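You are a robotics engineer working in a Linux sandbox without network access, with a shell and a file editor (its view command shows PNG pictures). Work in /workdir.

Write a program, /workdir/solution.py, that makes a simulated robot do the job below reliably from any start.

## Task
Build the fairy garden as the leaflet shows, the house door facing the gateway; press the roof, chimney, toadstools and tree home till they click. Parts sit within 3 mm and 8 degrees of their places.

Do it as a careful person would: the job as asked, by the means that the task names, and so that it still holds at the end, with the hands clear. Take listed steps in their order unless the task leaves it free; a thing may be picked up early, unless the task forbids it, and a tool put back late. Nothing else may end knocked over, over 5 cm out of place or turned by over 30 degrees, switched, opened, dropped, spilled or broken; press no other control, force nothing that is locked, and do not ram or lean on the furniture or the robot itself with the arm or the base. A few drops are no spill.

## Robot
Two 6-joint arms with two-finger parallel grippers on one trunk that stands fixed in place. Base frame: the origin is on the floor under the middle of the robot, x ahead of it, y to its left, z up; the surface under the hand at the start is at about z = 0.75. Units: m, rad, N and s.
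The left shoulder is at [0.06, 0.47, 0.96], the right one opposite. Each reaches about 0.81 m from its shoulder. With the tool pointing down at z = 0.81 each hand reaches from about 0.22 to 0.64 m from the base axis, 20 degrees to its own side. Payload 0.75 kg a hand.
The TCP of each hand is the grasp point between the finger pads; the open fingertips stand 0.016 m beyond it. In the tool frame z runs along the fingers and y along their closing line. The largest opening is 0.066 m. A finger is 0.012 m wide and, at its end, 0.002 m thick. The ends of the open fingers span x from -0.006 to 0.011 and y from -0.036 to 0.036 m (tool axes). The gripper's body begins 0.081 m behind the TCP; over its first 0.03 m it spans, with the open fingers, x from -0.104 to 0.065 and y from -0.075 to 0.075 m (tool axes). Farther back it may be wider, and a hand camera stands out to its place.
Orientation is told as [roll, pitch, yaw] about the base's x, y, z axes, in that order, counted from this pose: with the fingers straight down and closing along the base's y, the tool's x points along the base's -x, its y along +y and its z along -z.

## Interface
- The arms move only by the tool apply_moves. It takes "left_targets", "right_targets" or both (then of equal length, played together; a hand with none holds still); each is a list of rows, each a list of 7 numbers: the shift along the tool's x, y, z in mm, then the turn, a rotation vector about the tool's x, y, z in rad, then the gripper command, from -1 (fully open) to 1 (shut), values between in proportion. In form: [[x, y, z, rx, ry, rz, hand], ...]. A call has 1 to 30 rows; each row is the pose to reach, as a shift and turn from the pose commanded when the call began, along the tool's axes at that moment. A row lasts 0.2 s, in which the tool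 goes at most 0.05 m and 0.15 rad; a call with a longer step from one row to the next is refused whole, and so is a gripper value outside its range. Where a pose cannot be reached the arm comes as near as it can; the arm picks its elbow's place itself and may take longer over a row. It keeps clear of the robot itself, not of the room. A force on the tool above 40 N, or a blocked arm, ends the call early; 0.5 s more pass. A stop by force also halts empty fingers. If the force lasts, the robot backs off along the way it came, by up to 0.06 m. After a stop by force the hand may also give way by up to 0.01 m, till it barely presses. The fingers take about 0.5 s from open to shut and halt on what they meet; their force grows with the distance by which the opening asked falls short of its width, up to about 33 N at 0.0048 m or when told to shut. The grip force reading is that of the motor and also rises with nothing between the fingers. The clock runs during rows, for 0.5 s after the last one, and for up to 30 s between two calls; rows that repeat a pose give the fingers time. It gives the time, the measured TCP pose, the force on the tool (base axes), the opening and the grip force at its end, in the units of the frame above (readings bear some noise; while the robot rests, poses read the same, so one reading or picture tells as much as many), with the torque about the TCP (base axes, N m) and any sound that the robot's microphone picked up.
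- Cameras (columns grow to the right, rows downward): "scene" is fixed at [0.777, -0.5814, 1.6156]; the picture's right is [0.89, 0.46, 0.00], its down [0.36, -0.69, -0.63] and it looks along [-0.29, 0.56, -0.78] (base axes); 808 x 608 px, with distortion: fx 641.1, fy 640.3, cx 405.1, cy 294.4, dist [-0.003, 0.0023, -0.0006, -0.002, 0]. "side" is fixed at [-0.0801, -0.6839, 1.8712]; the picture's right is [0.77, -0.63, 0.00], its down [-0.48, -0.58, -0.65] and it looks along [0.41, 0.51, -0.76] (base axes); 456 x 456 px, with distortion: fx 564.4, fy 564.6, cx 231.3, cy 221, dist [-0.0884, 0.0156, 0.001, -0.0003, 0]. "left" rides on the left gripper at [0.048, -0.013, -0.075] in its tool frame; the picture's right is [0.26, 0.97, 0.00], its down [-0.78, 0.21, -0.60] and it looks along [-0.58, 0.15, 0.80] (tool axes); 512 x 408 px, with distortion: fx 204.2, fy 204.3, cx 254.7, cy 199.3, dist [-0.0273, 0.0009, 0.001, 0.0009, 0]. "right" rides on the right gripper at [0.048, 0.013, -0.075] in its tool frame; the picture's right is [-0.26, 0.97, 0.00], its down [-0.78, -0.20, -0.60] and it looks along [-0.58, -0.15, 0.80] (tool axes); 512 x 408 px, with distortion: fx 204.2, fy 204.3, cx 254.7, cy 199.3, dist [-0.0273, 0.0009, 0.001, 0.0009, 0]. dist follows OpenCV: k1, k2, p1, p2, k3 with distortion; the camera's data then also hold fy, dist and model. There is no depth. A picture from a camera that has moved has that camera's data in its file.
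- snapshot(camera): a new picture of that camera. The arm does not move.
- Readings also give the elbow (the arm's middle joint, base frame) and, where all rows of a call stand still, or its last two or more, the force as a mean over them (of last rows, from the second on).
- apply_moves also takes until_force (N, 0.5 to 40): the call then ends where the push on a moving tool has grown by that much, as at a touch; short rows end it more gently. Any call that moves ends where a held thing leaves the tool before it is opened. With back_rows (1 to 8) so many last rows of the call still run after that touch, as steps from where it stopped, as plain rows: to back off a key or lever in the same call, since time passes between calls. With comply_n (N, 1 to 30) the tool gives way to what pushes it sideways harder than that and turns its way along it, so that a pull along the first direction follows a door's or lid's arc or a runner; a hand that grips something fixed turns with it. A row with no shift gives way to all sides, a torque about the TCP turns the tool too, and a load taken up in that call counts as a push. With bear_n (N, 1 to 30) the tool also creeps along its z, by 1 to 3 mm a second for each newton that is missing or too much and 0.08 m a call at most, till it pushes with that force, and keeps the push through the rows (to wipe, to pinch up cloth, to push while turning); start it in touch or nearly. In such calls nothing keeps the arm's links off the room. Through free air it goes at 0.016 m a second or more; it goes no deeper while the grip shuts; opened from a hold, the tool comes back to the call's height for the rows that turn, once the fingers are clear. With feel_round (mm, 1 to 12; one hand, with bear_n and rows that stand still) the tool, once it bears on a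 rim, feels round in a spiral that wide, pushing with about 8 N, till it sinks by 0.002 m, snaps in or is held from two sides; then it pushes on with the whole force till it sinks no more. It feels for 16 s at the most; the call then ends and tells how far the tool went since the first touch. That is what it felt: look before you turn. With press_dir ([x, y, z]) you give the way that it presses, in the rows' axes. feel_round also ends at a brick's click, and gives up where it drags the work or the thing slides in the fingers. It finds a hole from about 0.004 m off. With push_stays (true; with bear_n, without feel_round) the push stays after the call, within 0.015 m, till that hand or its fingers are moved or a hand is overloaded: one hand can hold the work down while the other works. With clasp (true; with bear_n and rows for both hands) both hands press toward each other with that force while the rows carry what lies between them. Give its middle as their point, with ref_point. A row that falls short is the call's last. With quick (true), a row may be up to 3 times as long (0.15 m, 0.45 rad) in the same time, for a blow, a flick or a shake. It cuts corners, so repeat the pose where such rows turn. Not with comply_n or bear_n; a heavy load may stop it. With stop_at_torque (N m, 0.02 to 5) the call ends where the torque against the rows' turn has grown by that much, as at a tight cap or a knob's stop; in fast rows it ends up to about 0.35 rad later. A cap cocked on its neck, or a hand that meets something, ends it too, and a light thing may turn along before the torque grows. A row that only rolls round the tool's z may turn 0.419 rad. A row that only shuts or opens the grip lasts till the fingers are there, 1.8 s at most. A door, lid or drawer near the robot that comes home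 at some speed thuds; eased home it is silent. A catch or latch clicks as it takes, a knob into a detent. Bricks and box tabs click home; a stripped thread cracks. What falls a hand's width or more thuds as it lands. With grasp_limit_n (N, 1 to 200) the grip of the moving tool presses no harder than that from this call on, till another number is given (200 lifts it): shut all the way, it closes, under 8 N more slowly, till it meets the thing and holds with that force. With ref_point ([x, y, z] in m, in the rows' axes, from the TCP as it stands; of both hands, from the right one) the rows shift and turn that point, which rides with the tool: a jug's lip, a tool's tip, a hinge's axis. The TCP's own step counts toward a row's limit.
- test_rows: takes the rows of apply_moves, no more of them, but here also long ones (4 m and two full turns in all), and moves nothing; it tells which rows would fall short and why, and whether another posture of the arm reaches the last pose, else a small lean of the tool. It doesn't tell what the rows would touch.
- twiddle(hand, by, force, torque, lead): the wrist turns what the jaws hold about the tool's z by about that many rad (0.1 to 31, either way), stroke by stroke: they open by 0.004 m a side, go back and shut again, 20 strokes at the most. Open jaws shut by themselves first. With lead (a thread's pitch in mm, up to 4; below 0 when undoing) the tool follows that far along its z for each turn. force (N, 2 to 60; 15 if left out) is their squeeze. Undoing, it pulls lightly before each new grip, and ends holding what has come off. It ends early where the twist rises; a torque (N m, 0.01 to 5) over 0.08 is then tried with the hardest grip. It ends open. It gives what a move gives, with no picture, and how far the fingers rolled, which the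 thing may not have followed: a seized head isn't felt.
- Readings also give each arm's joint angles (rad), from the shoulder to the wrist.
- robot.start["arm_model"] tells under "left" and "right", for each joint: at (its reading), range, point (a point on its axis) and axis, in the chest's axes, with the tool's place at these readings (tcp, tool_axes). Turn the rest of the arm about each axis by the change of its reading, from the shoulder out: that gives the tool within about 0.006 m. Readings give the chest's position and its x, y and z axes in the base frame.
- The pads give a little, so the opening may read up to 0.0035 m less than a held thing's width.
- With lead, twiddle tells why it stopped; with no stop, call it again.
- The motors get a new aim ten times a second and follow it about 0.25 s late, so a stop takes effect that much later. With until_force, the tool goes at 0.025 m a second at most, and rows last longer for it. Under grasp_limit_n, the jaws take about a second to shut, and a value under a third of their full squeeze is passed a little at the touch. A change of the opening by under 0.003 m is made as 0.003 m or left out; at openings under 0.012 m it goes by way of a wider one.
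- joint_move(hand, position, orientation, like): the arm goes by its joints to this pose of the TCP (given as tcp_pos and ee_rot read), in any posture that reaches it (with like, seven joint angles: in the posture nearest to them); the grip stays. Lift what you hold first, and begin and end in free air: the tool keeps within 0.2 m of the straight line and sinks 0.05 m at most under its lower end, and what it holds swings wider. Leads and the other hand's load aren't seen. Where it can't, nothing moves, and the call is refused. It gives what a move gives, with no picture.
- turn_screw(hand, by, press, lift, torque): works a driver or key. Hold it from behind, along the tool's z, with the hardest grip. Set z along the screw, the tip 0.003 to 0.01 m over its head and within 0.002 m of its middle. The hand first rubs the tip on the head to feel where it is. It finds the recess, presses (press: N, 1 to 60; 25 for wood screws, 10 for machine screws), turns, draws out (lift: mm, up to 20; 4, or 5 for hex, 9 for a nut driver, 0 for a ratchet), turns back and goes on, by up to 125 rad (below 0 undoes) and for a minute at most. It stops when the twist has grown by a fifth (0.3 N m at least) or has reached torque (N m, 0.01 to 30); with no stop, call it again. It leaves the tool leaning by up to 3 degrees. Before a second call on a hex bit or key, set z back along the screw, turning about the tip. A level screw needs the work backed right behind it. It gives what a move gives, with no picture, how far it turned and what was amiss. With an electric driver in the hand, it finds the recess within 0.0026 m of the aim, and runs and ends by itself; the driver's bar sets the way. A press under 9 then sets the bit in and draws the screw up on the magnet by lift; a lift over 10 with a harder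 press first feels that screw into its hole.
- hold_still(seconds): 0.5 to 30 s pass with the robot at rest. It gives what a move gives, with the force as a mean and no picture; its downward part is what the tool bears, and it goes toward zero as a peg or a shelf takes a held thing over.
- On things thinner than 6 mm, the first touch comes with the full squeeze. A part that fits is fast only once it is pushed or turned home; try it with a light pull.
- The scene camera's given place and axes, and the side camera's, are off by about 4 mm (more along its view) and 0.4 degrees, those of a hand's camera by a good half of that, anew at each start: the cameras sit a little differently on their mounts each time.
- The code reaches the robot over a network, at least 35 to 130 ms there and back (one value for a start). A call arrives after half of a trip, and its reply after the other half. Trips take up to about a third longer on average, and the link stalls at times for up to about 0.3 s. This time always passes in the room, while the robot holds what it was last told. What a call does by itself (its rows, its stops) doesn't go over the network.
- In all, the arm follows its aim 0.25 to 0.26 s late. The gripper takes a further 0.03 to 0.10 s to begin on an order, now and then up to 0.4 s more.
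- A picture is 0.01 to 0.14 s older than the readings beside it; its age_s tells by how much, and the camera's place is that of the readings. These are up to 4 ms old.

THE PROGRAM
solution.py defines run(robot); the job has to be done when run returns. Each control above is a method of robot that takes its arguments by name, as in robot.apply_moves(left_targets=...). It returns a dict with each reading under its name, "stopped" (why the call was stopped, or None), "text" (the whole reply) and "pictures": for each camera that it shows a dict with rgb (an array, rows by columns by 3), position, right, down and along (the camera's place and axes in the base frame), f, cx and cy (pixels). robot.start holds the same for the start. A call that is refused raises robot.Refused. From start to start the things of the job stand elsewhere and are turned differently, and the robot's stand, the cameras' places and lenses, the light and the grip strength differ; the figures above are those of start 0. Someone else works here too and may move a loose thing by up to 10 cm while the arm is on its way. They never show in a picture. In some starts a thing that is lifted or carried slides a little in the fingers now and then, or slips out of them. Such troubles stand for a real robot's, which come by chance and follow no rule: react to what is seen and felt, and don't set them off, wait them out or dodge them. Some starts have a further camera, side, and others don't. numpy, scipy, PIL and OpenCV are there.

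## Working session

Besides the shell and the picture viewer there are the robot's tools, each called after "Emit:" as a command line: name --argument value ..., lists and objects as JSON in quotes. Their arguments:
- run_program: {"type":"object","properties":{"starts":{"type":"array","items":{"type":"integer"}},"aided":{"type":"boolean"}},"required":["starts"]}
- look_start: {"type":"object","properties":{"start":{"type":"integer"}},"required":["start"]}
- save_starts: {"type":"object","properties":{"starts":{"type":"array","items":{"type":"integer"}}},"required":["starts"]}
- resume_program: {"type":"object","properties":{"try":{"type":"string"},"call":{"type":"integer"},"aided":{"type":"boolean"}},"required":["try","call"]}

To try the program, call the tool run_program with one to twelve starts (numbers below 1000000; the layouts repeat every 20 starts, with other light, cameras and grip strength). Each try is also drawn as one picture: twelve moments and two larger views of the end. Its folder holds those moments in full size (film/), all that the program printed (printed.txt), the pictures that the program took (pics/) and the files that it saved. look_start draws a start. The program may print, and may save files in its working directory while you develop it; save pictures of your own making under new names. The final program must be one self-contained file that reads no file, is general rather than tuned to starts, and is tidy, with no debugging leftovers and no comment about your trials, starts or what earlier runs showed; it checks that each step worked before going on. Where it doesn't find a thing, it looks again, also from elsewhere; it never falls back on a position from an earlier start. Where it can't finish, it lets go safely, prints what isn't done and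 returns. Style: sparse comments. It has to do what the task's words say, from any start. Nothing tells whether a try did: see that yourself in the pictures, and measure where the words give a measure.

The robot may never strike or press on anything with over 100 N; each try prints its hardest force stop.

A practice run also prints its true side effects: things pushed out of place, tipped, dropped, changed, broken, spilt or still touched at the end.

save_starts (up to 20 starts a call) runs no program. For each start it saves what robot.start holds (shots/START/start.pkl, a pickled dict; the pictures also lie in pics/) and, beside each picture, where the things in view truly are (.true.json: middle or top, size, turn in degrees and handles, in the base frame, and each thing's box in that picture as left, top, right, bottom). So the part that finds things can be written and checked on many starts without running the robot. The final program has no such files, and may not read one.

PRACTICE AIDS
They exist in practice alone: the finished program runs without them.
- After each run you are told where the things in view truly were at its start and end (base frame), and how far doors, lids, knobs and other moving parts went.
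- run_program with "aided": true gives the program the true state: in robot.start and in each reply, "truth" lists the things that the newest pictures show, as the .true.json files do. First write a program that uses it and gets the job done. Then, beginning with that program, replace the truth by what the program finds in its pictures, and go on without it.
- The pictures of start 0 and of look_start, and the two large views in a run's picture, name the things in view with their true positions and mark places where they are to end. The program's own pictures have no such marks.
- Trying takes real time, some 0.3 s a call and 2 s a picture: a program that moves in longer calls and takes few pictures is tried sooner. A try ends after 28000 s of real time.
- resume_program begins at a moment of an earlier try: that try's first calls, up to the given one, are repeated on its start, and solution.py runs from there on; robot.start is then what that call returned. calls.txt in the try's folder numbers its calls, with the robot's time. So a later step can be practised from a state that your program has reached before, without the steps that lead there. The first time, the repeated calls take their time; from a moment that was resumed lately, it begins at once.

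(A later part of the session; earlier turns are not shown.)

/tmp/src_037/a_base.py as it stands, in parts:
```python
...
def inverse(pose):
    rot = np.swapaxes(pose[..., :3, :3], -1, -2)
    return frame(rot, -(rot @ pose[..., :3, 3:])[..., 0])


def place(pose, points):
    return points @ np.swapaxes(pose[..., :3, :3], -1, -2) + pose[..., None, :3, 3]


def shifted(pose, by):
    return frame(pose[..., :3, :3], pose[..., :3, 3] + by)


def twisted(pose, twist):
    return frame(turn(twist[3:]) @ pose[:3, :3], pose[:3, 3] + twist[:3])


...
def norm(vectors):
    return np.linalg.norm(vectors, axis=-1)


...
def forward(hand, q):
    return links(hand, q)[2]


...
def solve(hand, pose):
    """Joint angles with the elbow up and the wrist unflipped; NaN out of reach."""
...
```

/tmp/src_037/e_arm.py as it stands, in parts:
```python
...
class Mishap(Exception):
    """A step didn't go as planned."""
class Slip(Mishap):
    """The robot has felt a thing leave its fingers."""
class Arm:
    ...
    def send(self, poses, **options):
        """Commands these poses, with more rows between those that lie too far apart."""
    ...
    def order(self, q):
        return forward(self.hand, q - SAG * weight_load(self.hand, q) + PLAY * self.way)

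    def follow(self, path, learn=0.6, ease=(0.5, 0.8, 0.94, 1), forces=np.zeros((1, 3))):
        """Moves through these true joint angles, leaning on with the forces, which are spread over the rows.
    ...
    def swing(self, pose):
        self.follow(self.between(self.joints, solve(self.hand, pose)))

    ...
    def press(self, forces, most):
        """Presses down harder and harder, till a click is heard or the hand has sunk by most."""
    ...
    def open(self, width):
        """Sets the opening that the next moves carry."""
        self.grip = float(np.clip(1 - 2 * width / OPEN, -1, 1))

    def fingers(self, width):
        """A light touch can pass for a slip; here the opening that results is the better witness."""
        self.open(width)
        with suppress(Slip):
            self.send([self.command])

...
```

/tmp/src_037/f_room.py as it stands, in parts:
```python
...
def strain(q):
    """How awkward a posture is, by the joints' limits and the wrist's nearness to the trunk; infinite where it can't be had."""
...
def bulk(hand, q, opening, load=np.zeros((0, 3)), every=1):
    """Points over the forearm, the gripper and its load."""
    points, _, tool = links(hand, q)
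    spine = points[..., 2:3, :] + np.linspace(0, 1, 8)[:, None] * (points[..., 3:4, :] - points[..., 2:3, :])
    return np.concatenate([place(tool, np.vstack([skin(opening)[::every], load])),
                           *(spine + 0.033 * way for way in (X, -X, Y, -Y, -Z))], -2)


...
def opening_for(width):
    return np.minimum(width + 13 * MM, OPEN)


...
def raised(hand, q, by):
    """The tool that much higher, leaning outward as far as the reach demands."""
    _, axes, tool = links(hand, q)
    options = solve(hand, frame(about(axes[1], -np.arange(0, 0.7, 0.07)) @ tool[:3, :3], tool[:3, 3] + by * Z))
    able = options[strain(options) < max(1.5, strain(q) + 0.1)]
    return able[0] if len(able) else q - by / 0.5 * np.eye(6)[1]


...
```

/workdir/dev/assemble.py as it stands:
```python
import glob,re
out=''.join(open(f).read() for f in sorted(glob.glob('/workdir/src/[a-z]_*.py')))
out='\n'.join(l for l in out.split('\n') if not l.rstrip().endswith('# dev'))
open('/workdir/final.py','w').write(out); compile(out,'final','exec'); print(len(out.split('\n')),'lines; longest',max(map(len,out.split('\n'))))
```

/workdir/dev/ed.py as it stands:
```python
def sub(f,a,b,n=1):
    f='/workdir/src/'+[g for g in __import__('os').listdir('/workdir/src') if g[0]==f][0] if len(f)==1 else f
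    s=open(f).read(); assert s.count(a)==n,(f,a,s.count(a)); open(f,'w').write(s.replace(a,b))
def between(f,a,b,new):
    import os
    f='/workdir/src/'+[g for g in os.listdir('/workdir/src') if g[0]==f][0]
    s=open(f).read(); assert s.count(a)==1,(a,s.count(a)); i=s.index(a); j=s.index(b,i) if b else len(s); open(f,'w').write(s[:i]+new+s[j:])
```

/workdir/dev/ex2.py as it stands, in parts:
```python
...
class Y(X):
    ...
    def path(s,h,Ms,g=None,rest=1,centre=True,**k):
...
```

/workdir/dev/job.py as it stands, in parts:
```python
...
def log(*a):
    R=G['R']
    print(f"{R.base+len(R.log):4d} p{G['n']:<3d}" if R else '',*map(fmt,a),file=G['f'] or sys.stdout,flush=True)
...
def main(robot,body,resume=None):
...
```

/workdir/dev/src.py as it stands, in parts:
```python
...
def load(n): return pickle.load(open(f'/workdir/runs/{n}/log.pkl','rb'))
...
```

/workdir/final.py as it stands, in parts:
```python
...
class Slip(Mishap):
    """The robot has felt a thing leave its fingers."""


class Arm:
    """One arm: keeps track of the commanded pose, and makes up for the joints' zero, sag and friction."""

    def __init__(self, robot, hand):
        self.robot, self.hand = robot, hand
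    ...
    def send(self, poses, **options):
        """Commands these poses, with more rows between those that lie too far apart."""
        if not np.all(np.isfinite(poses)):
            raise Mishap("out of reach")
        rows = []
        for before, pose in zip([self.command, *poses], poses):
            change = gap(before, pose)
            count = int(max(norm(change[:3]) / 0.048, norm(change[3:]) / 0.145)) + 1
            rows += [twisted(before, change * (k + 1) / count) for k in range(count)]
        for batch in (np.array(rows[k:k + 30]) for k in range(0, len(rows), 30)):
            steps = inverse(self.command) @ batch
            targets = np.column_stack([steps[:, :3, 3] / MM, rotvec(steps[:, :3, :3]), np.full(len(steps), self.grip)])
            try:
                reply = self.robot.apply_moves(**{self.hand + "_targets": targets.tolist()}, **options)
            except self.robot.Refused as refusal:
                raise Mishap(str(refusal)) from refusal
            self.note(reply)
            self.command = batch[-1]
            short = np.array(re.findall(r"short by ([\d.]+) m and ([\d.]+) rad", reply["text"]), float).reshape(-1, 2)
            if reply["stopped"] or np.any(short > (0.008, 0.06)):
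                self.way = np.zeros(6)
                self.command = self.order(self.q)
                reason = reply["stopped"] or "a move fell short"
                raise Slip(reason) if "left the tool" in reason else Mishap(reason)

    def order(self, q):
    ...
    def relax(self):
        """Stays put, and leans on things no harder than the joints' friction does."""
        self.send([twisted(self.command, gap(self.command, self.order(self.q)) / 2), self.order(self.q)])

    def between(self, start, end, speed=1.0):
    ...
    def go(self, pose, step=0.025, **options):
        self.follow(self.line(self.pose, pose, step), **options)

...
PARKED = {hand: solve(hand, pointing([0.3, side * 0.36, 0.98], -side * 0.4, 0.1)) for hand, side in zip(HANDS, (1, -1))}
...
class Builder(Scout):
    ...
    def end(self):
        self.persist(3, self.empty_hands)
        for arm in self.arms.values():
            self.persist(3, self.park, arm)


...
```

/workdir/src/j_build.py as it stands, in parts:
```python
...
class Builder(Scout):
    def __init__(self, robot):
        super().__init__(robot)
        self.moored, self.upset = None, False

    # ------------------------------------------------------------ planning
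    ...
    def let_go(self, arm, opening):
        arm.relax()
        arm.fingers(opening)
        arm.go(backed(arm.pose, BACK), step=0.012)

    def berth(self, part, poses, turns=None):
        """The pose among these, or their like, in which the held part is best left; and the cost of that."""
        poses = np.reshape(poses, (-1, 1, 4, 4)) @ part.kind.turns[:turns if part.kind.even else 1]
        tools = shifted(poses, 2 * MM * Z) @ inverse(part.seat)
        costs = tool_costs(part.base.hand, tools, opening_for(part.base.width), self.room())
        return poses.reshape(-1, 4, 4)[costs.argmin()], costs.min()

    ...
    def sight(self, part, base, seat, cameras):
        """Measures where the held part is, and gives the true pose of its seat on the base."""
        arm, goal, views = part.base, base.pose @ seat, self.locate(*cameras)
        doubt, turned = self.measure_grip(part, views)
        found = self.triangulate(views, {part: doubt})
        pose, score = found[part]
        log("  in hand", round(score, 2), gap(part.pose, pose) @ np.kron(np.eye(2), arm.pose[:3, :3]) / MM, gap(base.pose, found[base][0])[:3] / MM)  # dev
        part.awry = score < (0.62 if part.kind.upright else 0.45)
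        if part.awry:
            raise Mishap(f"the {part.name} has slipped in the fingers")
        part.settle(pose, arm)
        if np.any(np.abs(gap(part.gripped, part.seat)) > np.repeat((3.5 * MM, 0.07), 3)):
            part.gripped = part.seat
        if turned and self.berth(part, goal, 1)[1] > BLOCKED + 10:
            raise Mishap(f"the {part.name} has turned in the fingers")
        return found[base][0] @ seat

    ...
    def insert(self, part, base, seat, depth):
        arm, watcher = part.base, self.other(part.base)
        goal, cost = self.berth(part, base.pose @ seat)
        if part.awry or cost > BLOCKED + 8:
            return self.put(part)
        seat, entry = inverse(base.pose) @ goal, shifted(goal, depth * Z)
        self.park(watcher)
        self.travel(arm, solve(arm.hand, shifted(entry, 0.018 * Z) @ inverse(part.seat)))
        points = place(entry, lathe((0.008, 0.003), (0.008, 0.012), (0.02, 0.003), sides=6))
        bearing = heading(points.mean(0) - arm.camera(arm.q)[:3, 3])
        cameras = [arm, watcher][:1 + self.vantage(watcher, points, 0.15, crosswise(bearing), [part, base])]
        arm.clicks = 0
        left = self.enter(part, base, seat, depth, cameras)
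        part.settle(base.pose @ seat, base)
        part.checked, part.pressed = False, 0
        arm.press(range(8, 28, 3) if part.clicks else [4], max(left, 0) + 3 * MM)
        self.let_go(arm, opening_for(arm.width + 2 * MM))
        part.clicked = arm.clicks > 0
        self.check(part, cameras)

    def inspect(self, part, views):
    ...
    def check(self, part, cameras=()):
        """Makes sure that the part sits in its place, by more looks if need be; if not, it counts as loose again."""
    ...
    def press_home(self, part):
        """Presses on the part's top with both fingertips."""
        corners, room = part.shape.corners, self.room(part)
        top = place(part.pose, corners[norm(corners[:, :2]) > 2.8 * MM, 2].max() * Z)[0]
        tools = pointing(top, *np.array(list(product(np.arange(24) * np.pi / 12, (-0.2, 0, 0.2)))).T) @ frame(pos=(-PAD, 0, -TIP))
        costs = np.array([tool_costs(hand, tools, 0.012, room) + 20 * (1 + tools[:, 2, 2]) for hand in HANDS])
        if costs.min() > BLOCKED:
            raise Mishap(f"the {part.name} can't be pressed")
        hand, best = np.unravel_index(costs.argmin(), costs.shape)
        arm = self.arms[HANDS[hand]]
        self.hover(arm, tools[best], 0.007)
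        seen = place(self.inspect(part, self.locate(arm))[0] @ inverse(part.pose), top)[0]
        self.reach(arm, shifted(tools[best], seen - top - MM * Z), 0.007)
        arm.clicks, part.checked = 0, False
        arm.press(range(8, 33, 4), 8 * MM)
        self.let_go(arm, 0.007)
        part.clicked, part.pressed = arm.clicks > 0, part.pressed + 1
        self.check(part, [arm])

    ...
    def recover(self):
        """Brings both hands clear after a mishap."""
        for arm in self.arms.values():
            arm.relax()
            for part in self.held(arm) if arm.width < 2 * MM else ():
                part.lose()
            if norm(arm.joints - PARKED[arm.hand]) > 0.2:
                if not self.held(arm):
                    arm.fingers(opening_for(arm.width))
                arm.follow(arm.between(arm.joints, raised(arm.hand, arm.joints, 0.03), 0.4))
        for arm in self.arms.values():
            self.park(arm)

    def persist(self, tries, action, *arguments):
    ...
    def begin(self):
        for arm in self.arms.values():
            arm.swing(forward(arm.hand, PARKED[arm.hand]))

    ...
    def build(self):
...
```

View /workdir/v/a.png

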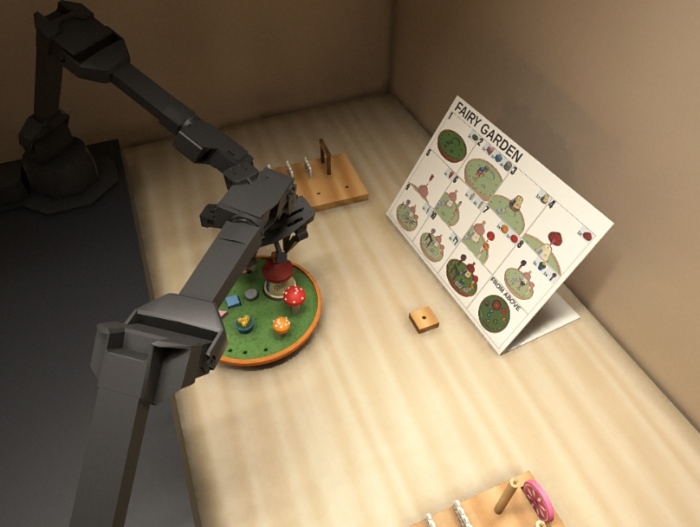

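```bash
cd /workdir && awk '$1>=365 && $1<=490' runs/037_start149/dev.txt | cut -c1-230 | head -70; echo ------; awk '$1>=470 && $1<=520' runs/037_start150/dev.txt | cut -c1-230 | head -24
```

```text
 365 p77  pick roof right tilt 28.72 off [1.3 -0.5 2.1 5.0 1.3 -5.0] width 56.60 58.00
 370 p79    in hand 0.86 [-2.1 0.1 1.1 1.0 -3.5 -2.0] [-0.4 0.4 -0.3]
 377 p81    in hand 0.87 [-1.9 0.3 1.7 1.1 -7.2 -1.8] [-0.3 0.5 -0.3]
 379 p81    at [0.0 0.0] [0.4 -1.6 0.4 -10.4 -1.5 -2.1] | true-est [-0.5 -0.2 -0.4] yaw 178 tilt 1 z 74.0
 382 p81    in [1.3 1.7 7.6 5.4 -11.1 4.2] [-1.4 -4.0 5.7]
 390 p83    in hand 0.87 [-1.8 0.1 1.8 0.7 -4.6 -1.5] [-0.0 0.3 -0.3]
 393 p83    at [0.0 0.0] [-0.2 0.0 1.9 6.2 -1.0 0.3] | true-est [-0.1 1.2 0.0] yaw 178 tilt 1 z 76.0
 396 p83    in [0.1 -0.2 2.2 4.3 -1.4 0.6] [-0.4 -2.1 0.8]
 397 p83    press 8 0.40 [-1.3 1.3 11.9] 0
 398 p83    press 11 0.92 [-1.6 -3.3 15.2] 0
 399 p83    press 14 1.63 [-1.4 -0.3 17.4] 0
 400 p83    press 17 2.95 [-0.4 -2.6 19.8] 0
 401 p83     # heard snap
 401 p83    press 20 7.23 [0.6 1.0 18.9] 1
 402 p83  STOP stopped in row 2 (right hand): the held thing left the tool; the commanded pose is now the measured one
 402 p83  MISHAP stopped in row 2 (right hand): the held thing left the tool; the commanded pose is now the measured one
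 414 p85    left False 0.84 [0.7 -0.3 -0.2 -2.3 -4.9 12.1] | true-est [0.0 0.4 0.7] yaw 174 tilt 0 z 68.0
 417 p86    left False 0.84 [0.4 -0.3 1.0 6.2 -3.6 0.9] | true-est [0.0 0.4 0.7] yaw 174 tilt 0 z 68.0
 425 p86    press 8 0.28 [-0.6 0.1 13.2] 0
 426 p86    press 12 0.55 [2.1 -3.0 17.5] 0
 427 p86    press 16 0.68 [1.0 -2.4 20.8] 0
 428 p86    press 20 0.82 [1.0 -2.6 24.6] 0
 429 p86    press 24 0.94 [-0.7 -0.9 27.6] 0
 430 p86    press 28 1.21 [3.2 -4.3 37.4] 0
 431 p86  STOP stopped in row 3 (left hand): the force on the tool passed its limit at 40 N (the readings are from after the stop); the commanded pose is now the measured one
 431 p86  MISHAP stopped in row 3 (left hand): the force on the tool passed its limit at 40 N (the readings are from after the stop); the commanded pose is now the measured one
 470 p102 rack 0.71
 470 p102 leaflet 0.60
 470 p102 found red cap 1.78 [471.1 -136.2 749.8] 0.12 0.64
 470 p102 found flower pot 1.67 [504.9 -305.2 749.6] 1.13 1.28
 470 p102 found tree 1.19 [624.9 234.2 755.6] 80.26 1.17
 470 p102 found block 1.56 [613.0 -149.1 751.9] 2.14 1.48
 470 p102 found orange cap 1.51 [268.0 241.8 749.9] 0.05 0.67
 470 p102 found chimney 1.29 [361.4 282.9 755.0] 83.80 0.68
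 470 p102 found tall stalk 1.24 [408.2 426.2 757.1] 90.20 1.22
 470 p102 found short stalk 1.30 [581.7 226.7 757.0] 89.34 0.67
 474 p104   left False 0.83 [0.7 -0.2 -0.1 -0.8 -5.3 8.1] | true-est [0.0 0.4 0.7] yaw 174 tilt 0 z 68.0
 477 p105   left False 0.86 [0.6 0.1 1.1 4.5 -4.6 4.2] | true-est [0.0 0.4 0.7] yaw 174 tilt 0 z 68.0
 485 p105   press 8 0.20 [2.6 -3.5 15.5] 0
 486 p105   press 12 0.35 [2.1 -3.5 15.4] 0
 487 p105   press 16 0.55 [-0.8 -1.4 19.0] 0
 488 p105   press 20 0.82 [-0.2 -0.3 24.2] 0
 489 p105   press 24 1.16 [-0.2 -1.8 29.1] 0
 490 p105   press 28 1.17 [3.7 -6.0 37.7] 0
------
 471 p100   in [-0.0 0.2 1.9 -7.2 -6.6 2.2] [-1.8 -1.3 1.9]
 472 p100   press 8 1.49 [1.4 1.8 9.0] 0
 473 p100   press 11 1.59 [2.5 2.9 12.7] 0
 474 p100    # heard snap
 474 p100   press 14 2.61 [0.9 2.0 15.8] 1
 479 p102   left True 0.76 [-0.1 0.2 -0.4 1.2 1.1 0.6] | true-est [-0.4 0.5 0.3] yaw 46 tilt 0 z 22.0
 479 p102 ===== short stalk clock 694.10 cpu 64
 482 p103 study short stalk 1.41/1 0.27/150 0.23/167
 482 p103   ends 0.13 0.74 0.61
 482 p103 direct short stalk left 1.50 left 0.0 0.2 right inf 0.0
 485 p104   aim 0.78 [0.1 0.4 -0.2]
 496 p104 STOP stopped in row 1 (left hand): the force on the tool passed its limit at 40 N (the readings are from after the stop); the commanded pose is now the measured one
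 496 p104 MISHAP stopped in row 1 (left hand): the force on the tool passed its limit at 40 N (the readings are from after the stop); the commanded pose is now the measured one
```

```bash
cd /workdir/dev && OMP_NUM_THREADS=1 python - <<'EOF'
import pickle,numpy as np
from src import *
np.set_printoptions(precision=4,suppress=True,linewidth=200)
s,L=pickle.load(open('../runs/037_start150/log.pkl','rb'))
for i in range(484,499):
    r=L[i]['r']; k=L[i]['k']
    if 'left_tcp_pos' in r: print(i+1,L[i]['name'],len(k.get('left_targets',[])),np.round(k['left_targets'][-1],2) if 'left_targets' in k else '',r['left_tcp_pos'],r['left_wrist_force'],r['left_width'])
print(L[495]['r']['left_joint angles'],L[495]['r']['left_ee_rot'])
s,L=pickle.load(open('../runs/037_start148/log.pkl','rb'))
for i in (652,653,655,700):
    r=L[i]['last']; q={h:np.delete(r[h+'_joint angles'],2)*((-1,1,1,-1,1,-1) if h=='left' else 1) for h in HANDS}
    c={h:bulk(h,q[h],r[h+'_width']) for h in HANDS}; d,j=cKDTree(c['right']).query(c['left']); k=d.argmin()
    print(i,d.min(),place(inverse(forward('left',q['left'])),c['left'][k:k+1]),place(inverse(forward('right',q['right'])),c['right'][j[k]][None]),r['left_tcp_pos'],r['right_tcp_pos'])
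EOF
awk '$1>=497 && $1<=570' ../runs/037_start150/dev.txt | grep -v found | cut -c1-200 | head -14; echo; awk '$1>=325 && $1<=402' ../runs/037_start155/dev.txt | cut -c1-200 | grep -v press | head -32
```

```text
486 apply_moves 1 [0.   0.   0.   0.   0.   0.   0.16] [0.3622, 0.3406, 0.8133] [1.6, -0.3, -0.8] 0.0281
487 apply_moves 3 [-7.75  1.88 28.72  0.01  0.   -0.    0.16] [0.3688, 0.3429, 0.7883] [-2.5, 2.1, 1.6] 0.0281
488 apply_moves 5 [ 0.44 -0.52 17.61 -0.    0.   -0.    0.16] [0.3795, 0.3472, 0.7741] [-1.3, -0.2, 1.9] 0.0281
489 apply_moves 1 [-0.25 -1.38  2.83  0.01 -0.    0.    0.16] [0.3795, 0.3496, 0.7717] [-2.3, 1.2, 1.6] 0.0281
490 apply_moves 1 [ 0.1   0.2   2.94 -0.    0.    0.    0.16] [0.3798, 0.3504, 0.7694] [-2.2, 0.4, 1.9] 0.0281
491 apply_moves 1 [ 0.02  1.14  2.71 -0.    0.    0.    0.16] [0.3822, 0.3508, 0.7674] [-2.0, 1.9, 2.0] 0.0281
492 apply_moves 1 [-0.03  0.28  3.2  -0.    0.    0.    0.16] [0.3832, 0.3502, 0.7664] [-14.1, 2.5, 14.9] 0.0271
493 apply_moves 1 [0.   0.   0.   0.   0.   0.   0.37] [0.3844, 0.3495, 0.7666] [-8.5, 1.0, 11.1] 0.0218
494 apply_moves 1 [0.   0.   0.   0.   0.   0.   0.48] [0.3841, 0.3506, 0.7663] [-10.9, 2.3, 14.0] 0.0182
495 apply_moves 1 [0.   0.   0.   0.   0.   0.   0.58] [0.3842, 0.3506, 0.7664] [-8.8, 0.9, 12.1] 0.0152
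496 apply_moves 1 [0. 0. 0. 0. 0. 0. 1.] [0.3855, 0.3511, 0.7668] [0.9, 0.9, 0.4] 0.0135
497 apply_moves 2 [0. 0. 0. 0. 0. 0. 1.] [0.3854, 0.3512, 0.7668] [0.4, 1.0, 0.6] 0.0135
498 apply_moves 1 [0.  0.  0.  0.  0.  0.  0.2] [0.3851, 0.3514, 0.7667] [1.0, 0.3, 1.3] 0.0261
499 apply_moves 6 [ 18.1   -3.77 -26.5    0.01  -0.     0.     0.2 ] [0.3831, 0.3526, 0.7961] [1.8, -1.4, -2.0] 0.0264
[0.668, 0.424, 0.0, 2.365, -1.47, 0.578, -0.686] [-0.049, 0.632, -2.735]
 535 p120 rack 0.77
 535 p120 leaflet 0.74
 537 p121 study short stalk 1.34/0 0.61/67 0.21/148
 537 p121   ends 0.29 0.81 0.65
 537 p121 direct short stalk left 2.10 left 0.0 0.1 right inf 0.0
 539 p122   aim 0.77 [0.5 0.5 -0.9]
 549 p122 STOP stopped in row 1 (left hand): the held thing left the tool; the commanded pose is now the measured one
 550 p122 pick short stalk left tilt 44.83 off [-2.3 1.8 0.9 0.9 -0.1 -6.2] width 13.50 14.80
 556 p124   ends 0.40 0.85 0.74
 556 p124   ends 0.40 0.75 0.58
 556 p124   in hand 0.85 [-2.5 0.4 0.5 1.2 -3.1 1.3] [0.0 0.0 0.0]
 563 p126   in hand 0.86 [-1.1 0.8 0.2 1.6 1.6 1.6] [0.0 0.0 0.0]
 565 p126   at [0.0 0.0] [0.2 0.2 0.3 2.4 1.1 -3.1] | true-est [0.1 0.7 0.4] yaw -106 tilt 1 z 30.0
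 568 p126   in [0.1 0.6 1.3 3.0 -0.2 -2.0] [-1.5 0.9 3.1]

 327 p72  pick roof right tilt 15.00 off [-0.3 -1.2 -0.5 -3.2 -1.0 10.1] width 56.60 58.00
 332 p74    regain 1.27 1.06 0.99 0.98 1.16 [-3.3 -0.5 0.0 -111.2 -54.4 18.3]
 332 p74    in hand 0.71 [-5.1 -0.4 -0.3 -9.0 -61.3 1.3] [-0.3 -0.2 0.3]
 338 p76    regain 1.35 0.99 0.93 0.98 1.11 [2.9 -0.2 0.5 -109.0 14.5 21.8]
 338 p76    in hand 0.67 [4.4 0.4 0.8 1.2 181.8 -1.0] [-0.3 -0.0 0.3]
 338 p76    again [-3.1 -3.6 -2.5 -157.6 123.2 3.4]
 345 p78    regain 0.85 0.90 0.79 0.80 0.76 [-3.9 -0.6 2.9 -19.3 -266.4 2.8]
 345 p78    in hand 0.66 [0.3 -0.1 0.6 -3.7 77.6 2.1] [-0.3 -0.0 0.3]
 345 p78    again [-0.3 -0.8 -0.3 -54.0 43.5 1.1]
 351 p80    regain 0.77 0.76 0.77 0.74 0.76 [0.6 -1.0 -0.4 3.6 16.3 1.1]
 351 p80    in hand 0.65 [-0.2 -0.0 -0.3 -2.5 23.2 1.3] [-0.4 -0.0 0.1]
 355 p80    at [0.0 0.0] [-0.3 -0.2 -0.1 -3.1 16.6 -6.8] | true-est [3.9 0.5 -1.3] yaw -19 tilt 19 z 61.0
 358 p80    in [2.4 1.9 7.3 5.6 0.2 -7.6] [-1.8 -4.1 7.0]
 367 p82    regain 0.78 0.85 0.85 0.78 0.85 [-2.5 -1.8 1.7 10.9 -336.8 -8.8]
 367 p82    in hand 0.61 [0.5 -0.1 -0.3 -3.6 106.0 1.0] [0.4 0.5 0.3]
 367 p82  MISHAP the roof has slipped in the fingers
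 379 p82  put roof [-0.5 0.3 -0.1 -2.1 -1.4 -3.7] [-1.3 -0.5 9.4]
 384 p83  study roof 1.74/2
 384 p83  direct roof right 0.68 left inf 0.1 right 0.1 0.3
 386 p84    aim 0.85 [-0.3 -0.7 -0.0]
 397 p84  pick roof right tilt 9.70 off [0.2 -0.3 0.7 8.0 3.8 -6.5] width 56.40 58.00
 399 p84  STOP stopped in row 5 (right hand): the held thing left the tool; the commanded pose is now the measured one
 399 p84  MISHAP stopped in row 5 (right hand): the held thing left the tool; the commanded pose is now the measured oneTraceback (most recent call last):
  File "<stdin>", line 11, in <module>
KeyError: 'last'
```

```bash
cd /workdir/dev && OMP_NUM_THREADS=1 python - <<'EOF'
import pickle,numpy as np
from src import *
np.set_printoptions(precision=3,suppress=True,linewidth=200)
s,L=pickle.load(open('../runs/037_start148/log.pkl','rb'))
for i in (649,650,653,655,700):
    r=L[i]['r']
    if 'left_joint angles' not in r: continue
    q={h:np.delete(r[h+'_joint angles'],2)*((-1,1,1,-1,1,-1) if h=='left' else 1) for h in HANDS}
    c={h:bulk(h,q[h],r[h+'_width']) for h in HANDS}; d,j=cKDTree(c['right']).query(c['left']); k=d.argmin()
    print(i,round(d.min(),3),place(inverse(forward('left',q['left'])),c['left'][k:k+1]),place(inverse(forward('right',q['right'])),c['right'][j[k]][None]),r['left_tcp_pos'],r['right_tcp_pos'])
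EOF
grep -l "meet the other" ../runs/0*/dev.txt | tr '\n' ' '; sed -n 79,100p job.py | cut -c1-220; grep -n "def checkpoint" -A10 job.py | cut -c1-220; ls ../runs/037_start148/*.pkl | tr '\n' ' '; cat ../dev/scenario_stub_035.py
```

```text
649 0.437 [[ 0.066 -0.027 -0.069]] [[-0.033  0.078 -0.069]] [0.3672, 0.1231, 0.8285] [0.2929, -0.3635, 0.9798]
650 0.066 [[ 0.031 -0.078 -0.069]] [[-0.01  -0.047 -0.01 ]] [0.3676, 0.1235, 0.8281] [0.392, 0.0325, 0.8993]
653 0.001 [[ 0.035 -0.035 -0.218]] [[-0.098 -0.028 -0.123]] [0.3602, 0.1148, 0.827] [0.3918, 0.0322, 0.8989]
655 0.002 [[ 0.035 -0.035 -0.218]] [[-0.098 -0.028 -0.123]] [0.3608, 0.1143, 0.8269] [0.3918, 0.0321, 0.8989]
700 0.002 [[ 0.035 -0.035 -0.218]] [[-0.098 -0.028 -0.123]] [0.3615, 0.1131, 0.8259] [0.3925, 0.0308, 0.8987]
../runs/016_start61/dev.txt ../runs/037_start148/dev.txt         log('END clock',R.last.get('clock'),'cpu',round(time.process_time()),'MB',resource.getrusage(0).ru_maxrss//1024); R.dump(); pickle.dump(G['fits'],open('fits.pkl','wb'))
31:def checkpoint(B,name):
32-    R=G['R']; n=R.base+len(R.log); log('=====',name,'clock',R.last.get('clock'),'cpu',round(time.process_time())); P(open(f'state_{n}.pkl','wb')).dump(B)
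33-def restore(run,n):
34-    B=U(open(f'/workdir/runs/{run}/state_{n}.pkl','rb')).load()
35-    for k,v in dict(lost=False,upset=False,moored=B.saucer.middle).items(): B.__dict__.setdefault(k,v)
36-    B.__dict__.setdefault('overview',[]); B.__dict__.setdefault('tried',[])
37-    for t in B.things:
38-        for k,v in dict(askew=False,awry=False,ends=0.0,pressed=0,last=None,missed=False,checked=t.name in B.__dict__.get('done',()),clicks=any(s[0]==t.name and s[-1] for s in STEPS)).items(): t.__dict__.setdefault(k,
39-    for a in B.arms.values(): a.__dict__.setdefault('clicks',0)
40-    for v in B.overview: v.__dict__.setdefault('blind',np.zeros(v.image.shape[:2],bool))
41-    return B
../runs/037_start148/extra.pkl ../runs/037_start148/fits.pkl ../runs/037_start148/log.pkl ../runs/037_start148/state_150.pkl ../runs/037_start148/state_188.pkl ../runs/037_start148/state_228.pkl ../runs/037_start148/state_268.pkl ../runs/037_start148/state_310.pkl ../runs/037_start148/state_351.pkl ../runs/037_start148/state_403.pkl ../runs/037_start148/state_446.pkl ../runs/037_start148/state_489.pkl ../runs/037_start148/state_527.pkl ../runs/037_start148/state_566.pkl ../runs/037_start148/state_605.pkl ../runs/037_start148/state_660.pkl ../runs/037_start148/state_668.pkl ../runs/037_start148/state_676.pkl ../runs/037_start148/state_684.pkl ../runs/037_start148/state_692.pkl ../runs/037_start148/state_698.pkl ../runs/037_start148/state_706.pkl ../runs/037_start148/state_714.pkl ../runs/037_start148/state_722.pkl ../runs/037_start148/state_730.pkl ../runs/037_start148/state_738.pkl ../runs/037_start148/state_744.pkl ../runs/037_start148/state_752.pkl ../runs/037_start148/state_760.pkl ../runs/037_start148/state_768.pkl ../runs/037_start148/state_776.pkl import os; os.environ['OMP_NUM_THREADS']=os.environ['OPENBLAS_NUM_THREADS']='1'
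import sys; sys.path.insert(0,'/workdir/dev')
from drops import *
def run(robot):
    seed=int(abs(robot.start['left_tcp_pos'][0])*1e4+robot.start['pictures']['left']['f']*100); G['cap']=1050
    if seed%4==0: main(robot,lambda B:spoil(B,(14,-11)[seed//4%2]))
    else: main(robot,lambda B:fences(B,seed))
```

```bash
cd /workdir && awk '$1>=345 && $1<=400' runs/037_start147/dev.txt | cut -c1-170 | grep -v "at \[\|in hand" | head -24; echo; awk '$1>=690 && $1<=790' runs/037_start147/dev.txt | cut -c1-170 | grep -v "at \[\|in hand" | head -30; echo; grep -B14 -A3 "left False" runs/037_start156/dev.txt | grep -A16 "pick roof" | cut -c1-170
```

```text
 345 p77    door 190 863.34 71.53
 347 p78  study house 0.93/0
 349 p79  study house 0.90/2 0.26/104 0.21/347
 351 p80  study house 1.19/3
 353 p81    door 84 173.55 0.00
 353 p81  direct house right 0.32 left inf 0.0 right 0.0 0.2
 355 p82    aim 0.64 [-0.9 -0.4 0.0]
 365 p82  pick house right tilt 24.81 off [-0.6 -0.8 -0.1 -0.8 -3.8 12.0] width 45.90 46.00
 370 p84    door 0 545.09 99.85
 377 p86    door 0 530.41 93.62
 383 p86    in [-0.9 -0.3 0.7 0.1 8.8 -12.2] [0.4 0.1 1.4]
 384 p86    press 4 1.32 [1.5 0.2 5.4] 0
 389 p88    door 0 730.41 99.33
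 389 p88    left False 0.83 [-0.2 -0.7 -0.1 -8.7 6.1 -18.6] | true-est [0.8 0.1 0.0] yaw 2 tilt 0 z 21.0
 389 p88  ===== roof clock 623.20 cpu 104
 392 p89  study roof 1.26/6 0.81/6 0.70/4
 394 p90  pedestal 0.74 30.94 [539.9 -224.4 759.5] [541.8 -220.6 750.0]
 394 p90  direct roof right 1.00 left inf 0.1 right 0.4 0.4
 396 p91    aim 0.76 [2.2 4.1 -0.3]

 697 p142 pick orange cap right tilt 15.28 off [-2.0 0.9 -0.6 -1.7 -8.1 7.8] width 28.80 29.60
 715 p146   in [0.4 -0.2 0.8 -0.0 4.5 -3.0] [-0.1 -0.9 4.8]
 716 p146    # heard snap
 716 p146   press 8 1.11 [-2.0 -3.7 10.8] 1
 721 p148   left True 0.82 [0.3 -0.2 -0.3 -6.1 -4.5 -1.9] | true-est [0.5 0.3 0.6] yaw 113 tilt 0 z 52.0
 721 p148 ===== flower pot clock 1075.50 cpu 126
 724 p149 study flower pot 1.80/2 0.59/104
 724 p149 direct flower pot right 0.00 left inf 0.0 right 0.0 0.0
 726 p150   aim 0.72 [-0.9 2.7 5.0]
 737 p150 pick flower pot right tilt 1.92 off [0.4 -1.7 2.0 3.0 7.2 2.6] width 28.30 32.00
 754 p154   in [-0.6 0.7 2.6 -3.2 -2.3 2.0] [0.0 1.1 1.2]
 755 p154   press 4 4.69 [1.4 1.1 1.4] 0
 760 p156   left False 0.85 [0.2 0.7 -0.9 2.9 -10.8 7.2] | true-est [1.5 -0.0 5.4] yaw 3 tilt 0 z 21.0
 760 p156 ===== tree clock 1127.90 cpu 129
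 763 p157 study tree 1.33/2 1.30/2 1.30/3
 763 p157 direct tree left 1.88 left 0.4 0.5 right inf 0.5
 765 p158   aim 0.76 [-0.0 2.4 4.8]
 775 p158 pick tree left tilt 14.49 off [0.8 1.0 -0.3 -4.6 0.8 6.6] width 11.40 12.00

 463 p100 pick roof right tilt 20.41 off [-0.4 -0.6 1.2 11.6 0.5 -4.0] width 56.60 58.00
 468 p102   in hand 0.89 [-0.1 -1.2 0.7 -1.9 -7.4 -0.2] [-0.4 -0.4 0.3]
 474 p104   in hand 0.89 [0.2 -1.5 0.9 -1.0 0.1 -0.7] [-0.3 -0.3 0.3]
 476 p104   at [0.0 0.0] [-1.2 -1.2 0.2 -18.8 15.2 6.7] | true-est [0.8 -0.1 0.1] yaw 10 tilt 2 z 74.0
 479 p104   in [0.3 0.8 1.3 -10.2 7.4 8.7] [-0.4 -1.1 2.6]
 480 p104   press 8 0.74 [2.3 2.1 13.3] 0
 481 p104   press 11 0.91 [0.5 0.4 16.3] 0
 482 p104   press 14 2.60 [1.9 2.3 17.5] 0
 483 p104   press 17 5.95 [1.2 0.4 18.4] 0
 488 p106   left False 0.89 [0.6 0.8 1.4 4.9 -1.5 -6.0] | true-est [-1.0 1.0 1.7] yaw 11 tilt 0 z 69.0
 491 p107   left False 0.89 [0.3 0.5 1.6 6.4 1.4 0.2] | true-est [-1.0 1.0 1.7] yaw 11 tilt 0 z 69.0
 499 p107   press 8 0.36 [-2.4 2.8 12.2] 0
 500 p107   press 12 0.40 [-0.6 0.0 17.3] 0
 501 p107    # heard snap
--
 730 p150   in [0.2 0.4 1.7 1.9 -5.2 -1.1] [-1.5 -3.0 6.7]
 731 p150    # heard snap
```

```bash
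cd /workdir && python - <<'EOF'
import sys; sys.path.insert(0,'dev')
from ed import *
sub('e','''    """The robot has felt a thing leave its fingers."""

''','''    """The robot has felt a thing leave its fingers."""


class Short(Mishap):
    """The robot has kept the arm from going all the way."""

''')
sub('e','''                reason = reply["stopped"] or "a move fell short"
                raise Slip(reason) if "left the tool" in reason else Mishap(reason)
''','''                if not reply["stopped"]:
                    raise Short("a move fell short")
                raise (Slip if "left the tool" in reply["stopped"] else Mishap)(reply["stopped"])
''')
sub('e','''        self.send([twisted(self.command, gap(self.command, self.order(self.q)) / 2), self.order(self.q)])
''','''        with suppress(Slip, Short):
            self.send([twisted(self.command, gap(self.command, self.order(self.q)) / 2), self.order(self.q)])
''')
sub('j','''        if turned and self.berth(part, goal, 1)[1] > BLOCKED + 10:
''','''        if turned and (norm(gap(part.pose, goal)[3:]) > 0.3 or self.berth(part, goal, 1)[1] > BLOCKED + 10):
''')
sub('j','''        arm.press(range(8, 28, 3) if part.clicks else [4], max(left, 0) + 3 * MM)
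        self.let_go(arm, opening_for(arm.width + 2 * MM))
        part.clicked = arm.clicks > 0
        self.check(part, cameras)
''','''        self.push(arm, part, range(8, 28, 3) if part.clicks else [4], max(left, 0) + 3 * MM, opening_for(arm.width + 2 * MM))
        self.check(part, cameras)

    def push(self, arm, part, forces, most, opening):
        """Presses the part down, lets go, and notes whether it has clicked."""
        try:
            with suppress(Slip):
                arm.press(forces, most)
            self.let_go(arm, opening)
        finally:
            part.clicked = arm.clicks > 0
''')
sub('j','''        arm.clicks, part.checked = 0, False
        arm.press(range(8, 33, 4), 8 * MM)
        self.let_go(arm, 0.007)
        part.clicked, part.pressed = arm.clicks > 0, part.pressed + 1
''','''        arm.clicks, part.checked, part.pressed = 0, False, part.pressed + 1
        self.push(arm, part, range(8, 29, 4), 8 * MM, 0.007)
''')
sub('j','''        """Brings both hands clear after a mishap."""
        for arm in self.arms.values():
''','''        """Brings both hands clear after a mishap; they take turns at going first, as one may be in the other's way."""
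        self.queue.reverse()
        for arm in self.queue:
''')
sub('j','''                arm.follow(arm.between(arm.joints, raised(arm.hand, arm.joints, 0.03), 0.4))
        for arm in self.arms.values():
''','''                with suppress(Short):
                    arm.follow(arm.between(arm.joints, raised(arm.hand, arm.joints, 0.03), 0.4))
        for arm in self.queue:
''')
sub('j','''        self.moored, self.upset = None, False
''','''        self.moored, self.upset, self.queue = None, False, list(self.arms.values())
''')
EOF
awk '$1>=776 && $1<=830' runs/037_start147/dev.txt | cut -c1-170 | grep -v "at \[\|in hand" | head -22; sed -n 40,125p src/i_scout.py | grep -v "# dev"
```

```text
 791 p162   in [-0.6 -0.1 1.6 18.9 -7.0 -0.8] [-3.8 0.7 2.9]
 792 p162   press 8 1.46 [-2.9 1.8 11.2] 0
 793 p162   press 11 2.05 [1.9 -0.7 16.2] 0
 794 p162   press 14 3.99 [1.2 -0.5 15.7] 0
 795 p162   press 17 6.11 [1.4 -0.4 19.6] 0
 800 p164   left False 0.79 [0.5 -0.0 0.0 0.4 -5.6 -19.4] 
 803 p165   left False 0.63 [-0.1 -0.2 1.6 -0.0 7.9 -7.6] 
 811 p165   press 8 0.71 [-1.6 0.0 11.9] 0
 812 p165    # heard snap
 812 p165   press 12 1.80 [-0.7 0.4 16.7] 1
 816 p166   left True 0.66 [-0.1 -0.3 1.3 -3.5 11.9 -41.4] 
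 816 p166 ===== fence 1 clock 1212.30 cpu 134
 816 p166 direct fence 1 left 0.01 left 0.0 0.0 right inf 0.0
 818 p167   aim 0.72 [-0.3 -0.5 -0.6]
 829 p167 pick fence 1 left tilt 0.15 off [0.4 -0.8 1.3 5.9 2.4 8.1] width 4.00 5.60
    def __init__(self, robot):
        super().__init__(robot)
        shapes = {"saucer": SAUCER, "rack": RACK, "leaflet": LEAFLET}
        self.named = {name: Thing(name, shape) for name, shape in shapes.items()}
        self.named["block"] = Thing("block", BLOCK.shape, BLOCK)
        self.named.update({name: Thing(name, kind.shape, kind, clicks) for name, kind, *_, clicks in STEPS})
        self.things = list(self.named.values())
        self.saucer, self.rack = self.named["saucer"], self.named["rack"]
        for name, spot in RACKED.items():
            self.named[name].base, self.named[name].seat = self.rack, spot
        self.sightings, self.marks, self.overview = [], [], []
        self.lost = self.astray = True

    def learn(self, view, fit, moved=False):
        """Calibrates the arms by one more sighting of the saucer."""
        if fit is None or fit.score < 0.6 or fit.count < 50:
            return False
        if moved:
            self.marks.append(frame(about(Z, heading(fit.pose[:3, 0])), np.r_[fit.pose[:2, 3], TABLE]))
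        self.sightings.append((view.arm.hand, view.readings, len(self.marks) - 1, inverse(fit.pose) @ view.pose,
                               sighting_weight(view, fit)))
        self.marks = calibrate(self.arms, self.sightings, self.marks)
        self.saucer.settle(self.marks[-1])
        return True

    def garden(self):
        """The saucer with the parts that sit in it."""
        return Group([(SAUCER, np.eye(4))] + [(thing.shape, inverse(self.saucer.pose) @ thing.pose)
                                              for thing in self.known(self.saucer) if thing.root is self.saucer])

    def fit_saucer(self, view, shift, turning):
        pose, others = self.saucer.pose, self.others(*(thing for thing in self.things if thing.root is self.saucer))
        fit = seek(self.garden(), pose, camera_spread(view, pose, shift, turning), [view], others)
        return fit

    def sweep(self, arm):
        side, views = 1 if arm.hand == "left" else -1, []
        arm.open(OPEN)
        arm.bias = np.zeros(6)
        for x, y, z, azimuth, tilt in ROUND * (1, side, 1, side, 1):
            arm.swing(pointing([x, y, z], azimuth, tilt))
            views.append(self.look(arm))
        arm.swing(forward(arm.hand, PARKED[arm.hand]))
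        return views

    def survey(self):
        """Both hands look over the whole table; calibrates them and finds everything that lies loose."""
        views, moved = [], True
        for arm in self.arms.values():
            self.park(arm)
        for arm in self.arms.values():
            own = self.sweep(arm)
            fit, first = find_saucer(own, self.garden())
            if self.learn(first, fit, moved):
                moved = False
                for view in sorted(own, key=lambda view: norm(view.eye - self.saucer.middle)):
                    self.renew(view)
                    if view is not first:
                        self.learn(view, self.fit_saucer(view, 0.004, 0.025))
            views += own
        if moved:
            raise Mishap("the saucer isn't to be seen")
        for view in views:
            self.renew(view)
        loose = [self.named[name] for name in PLAINEST_FIRST if self.named[name].base is None]
        for thing in loose:
            thing.lose()
        self.find_fixtures(views)
        self.overview, self.lost, self.astray = views, False, False
        self.find_loose(loose)
        missing = [thing for thing in loose if thing.seat is None and thing.kind is not BLOCK]
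        if missing:
            self.overview += self.comb(sorted(COMBED, key=lambda spot: spot[1]))
            self.find_loose(missing)

    def comb(self, spots):
        """A look down on each of the spots, from the left and the right in turn."""
        views = []
        for k, spot in enumerate(spots):
            arm = self.nearest(spot)
            self.park(self.other(arm))
            dislike = sloping(1.15, heading(spot - SHOULDER[arm.hand]) + 0.7 * (-1) ** k)
            if self.vantage(arm, spot + lathe((0.05, 0.03), sides=6), 0.22, dislike):
                views.append(self.look(arm))
        return views
```

```bash
cd /workdir && OMP_NUM_THREADS=1 python - <<'EOF'
import pickle,numpy as np,sys
sys.path.insert(0,'dev')
from src import *
s,L=pickle.load(open('runs/037_start148/log.pkl','rb'))
for i in (650,653):
    r=L[i]['r']; print({h:(np.delete(r[h+'_joint angles'],2)*((-1,1,1,-1,1,-1) if h=='left' else 1)).round(3).tolist() for h in HANDS})
EOF
sed -n 42,54p dev/job.py | cut -c1-200
```

```text
{'left': [-0.501, 0.654, 1.689, -1.026, 1.154, -0.929], 'right': [0.901, 0.869, 0.764, 0.269, 1.346, -1.019]}
{'left': [-0.791, 0.565, 1.56, -0.213, 1.037, -1.716], 'right': [0.901, 0.869, 0.766, 0.267, 1.344, -1.019]}
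for k in ('log','looked','fitted','report','checkpoint'): setattr(src,k,globals()[k])
class Rec2(Rec):
    def __getattr__(s,name):
        def call(**k):
            if name!='snapshot' and s.last.get('clock',0)>G.get('cap',2100): raise TimeoutError('cap')
            r=getattr(s.r,name)(**k)
            if 'clock' in r: s.last=strip(r)
            s.learn(r); s.log.append(dict(name=name,k=k,r=strip(r)))
            if r.get('stopped'): log('STOP',r['stopped'])
            for key in r:
                if key not in s.keys and not any(w in key for w in ('truth','joints allow','taken','mean force','stopped in','stops so far')): log('   #',key,r[key])
            return r
        return call
```

```bash
cd /workdir && cat > solution.py <<'EOF'
import os; os.environ['OMP_NUM_THREADS']=os.environ['OPENBLAS_NUM_THREADS']='1'
import sys; sys.path.insert(0,'/workdir/dev')
from job import *
def clash(B,seed):
    rnd=np.random.default_rng(seed); L,R=B.arms['left'],B.arms['right']
    up=lambda h,q:shifted(forward(h,np.array(q)),0.07*Z)
    l0,l1,r=up('left',[-0.501,0.654,1.689,-1.026,1.154,-0.929]),up('left',[-0.791,0.565,1.56,-0.213,1.037,-1.716]),up('right',[0.901,0.869,0.764,0.269,1.346,-1.019])
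    r=shifted(r,np.r_[rnd.uniform(-0.03,0,2),0]); done=[]
    def act():
        if done: return
        done.append(1)
        if seed%3:
            L.swing(l0); R.swing(r); L.go(shifted(l1,[0,-0.05,0]),step=0.006)
        else:
            L.swing(l1); R.swing(shifted(r,[0,-0.08,0])); R.go(shifted(r,[0,0.05,0]),step=0.006)
    if seed%2: B.queue.reverse()
    ok=B.persist(4,act); log('CLASH',seed%3,ok,*(norm(a.joints-PARKED[a.hand]) for a in (L,R)))
def run(robot):
    seed=int(abs(robot.start['left_tcp_pos'][0])*1e4+robot.start['pictures']['left']['f']*100)
    main(robot,lambda B:(B.begin(),clash(B,seed),B.build(),B.end()))
EOF
OMP_NUM_THREADS=1 python - <<'EOF'
import sys; sys.path.insert(0,'/workdir/dev')
from job import *
up=lambda h,q:shifted(forward(h,np.array(q)),0.07*Z)
l0,l1,r=up('left',[-0.501,0.654,1.689,-1.026,1.154,-0.929]),up('left',[-0.791,0.565,1.56,-0.213,1.037,-1.716]),up('right',[0.901,0.869,0.764,0.269,1.346,-1.019])
for h,p in (('left',l0),('left',shifted(l1,[0,-.05,0])),('right',r),('right',shifted(r,[0,0.05,0])),('right',shifted(r,[-0.03,0.02,0]))): print(h,solve(h,p).round(2),strain(solve(h,p)))
EOF
python dev/assemble.py; rm -rf /tmp/src_038; cp -r src /tmp/src_038
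```

```text
left [-0.5   0.51  1.67 -0.97  1.24 -1.08] 0.0
left [-0.86  0.58  1.27 -0.19  1.29 -1.84] 0.014217598746222363
right [ 0.9   0.91  0.45  0.26  1.61 -0.95] inf
right [0.95  nan  nan  nan  nan  nan] inf
right [ 0.96  0.89  0.49  0.25  1.58 -0.89] inf
2419 lines; longest 139
```

```bash
cd /workdir && sed -i 's/np.array(q)),0.07\*Z)/np.array(q)),[-0.02,-0.08,0.06])/; s/shifted(l1,\[0,-0.05,0\])/shifted(l1,[0,-0.03,0])/; s/shifted(r,\[0,0.05,0\])/shifted(r,[0,0.04,0])/; s/rnd.uniform(-0.03,0,2),0/rnd.uniform(-0.015,0.005,2),0/' solution.py && OMP_NUM_THREADS=1 python - <<'EOF'
import sys; sys.path.insert(0,'/workdir/dev')
from job import *
up=lambda h,q:shifted(forward(h,np.array(q)),[-0.02,-0.08,0.06])
l0,l1,r=up('left',[-0.501,0.654,1.689,-1.026,1.154,-0.929]),up('left',[-0.791,0.565,1.56,-0.213,1.037,-1.716]),up('right',[0.901,0.869,0.764,0.269,1.346,-1.019])
for h,p in (('left',l0),('left',shifted(l1,[0,-.03,0])),('right',r),('right',shifted(r,[0,0.04,0])),('right',shifted(r,[0,-0.08,0]))): print(h,solve(h,p).round(2),strain(solve(h,p)),p[:3,3].round(3))
EOF
grep -n "up=\|L.swing" solution.py
```

```text
left [-0.67  0.6   1.53 -1.02  1.15 -1.2 ] 0.0 [0.35 0.04 0.89]
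left [-0.96  0.73  1.05 -0.19  1.35 -1.96] 0.046294322364987525 [0.34 0.01 0.89]
right [ 0.83  0.5   1.22  0.29  1.28 -1.11] 0.0 [ 0.37 -0.05  0.96]
right [ 0.88  0.63  1.01  0.27  1.35 -1.04] 0.0 [ 0.37 -0.01  0.96]
right [ 0.71  0.31  1.53  0.31  1.21 -1.27] 0.0 [ 0.37 -0.13  0.96]
6:    up=lambda h,q:shifted(forward(h,np.array(q)),[-0.02,-0.08,0.06])
13:            L.swing(l0); R.swing(r); L.go(shifted(l1,[0,-0.03,0]),step=0.006)
15:            L.swing(l1); R.swing(shifted(r,[0,-0.08,0])); R.go(shifted(r,[0,0.04,0]),step=0.006)
```

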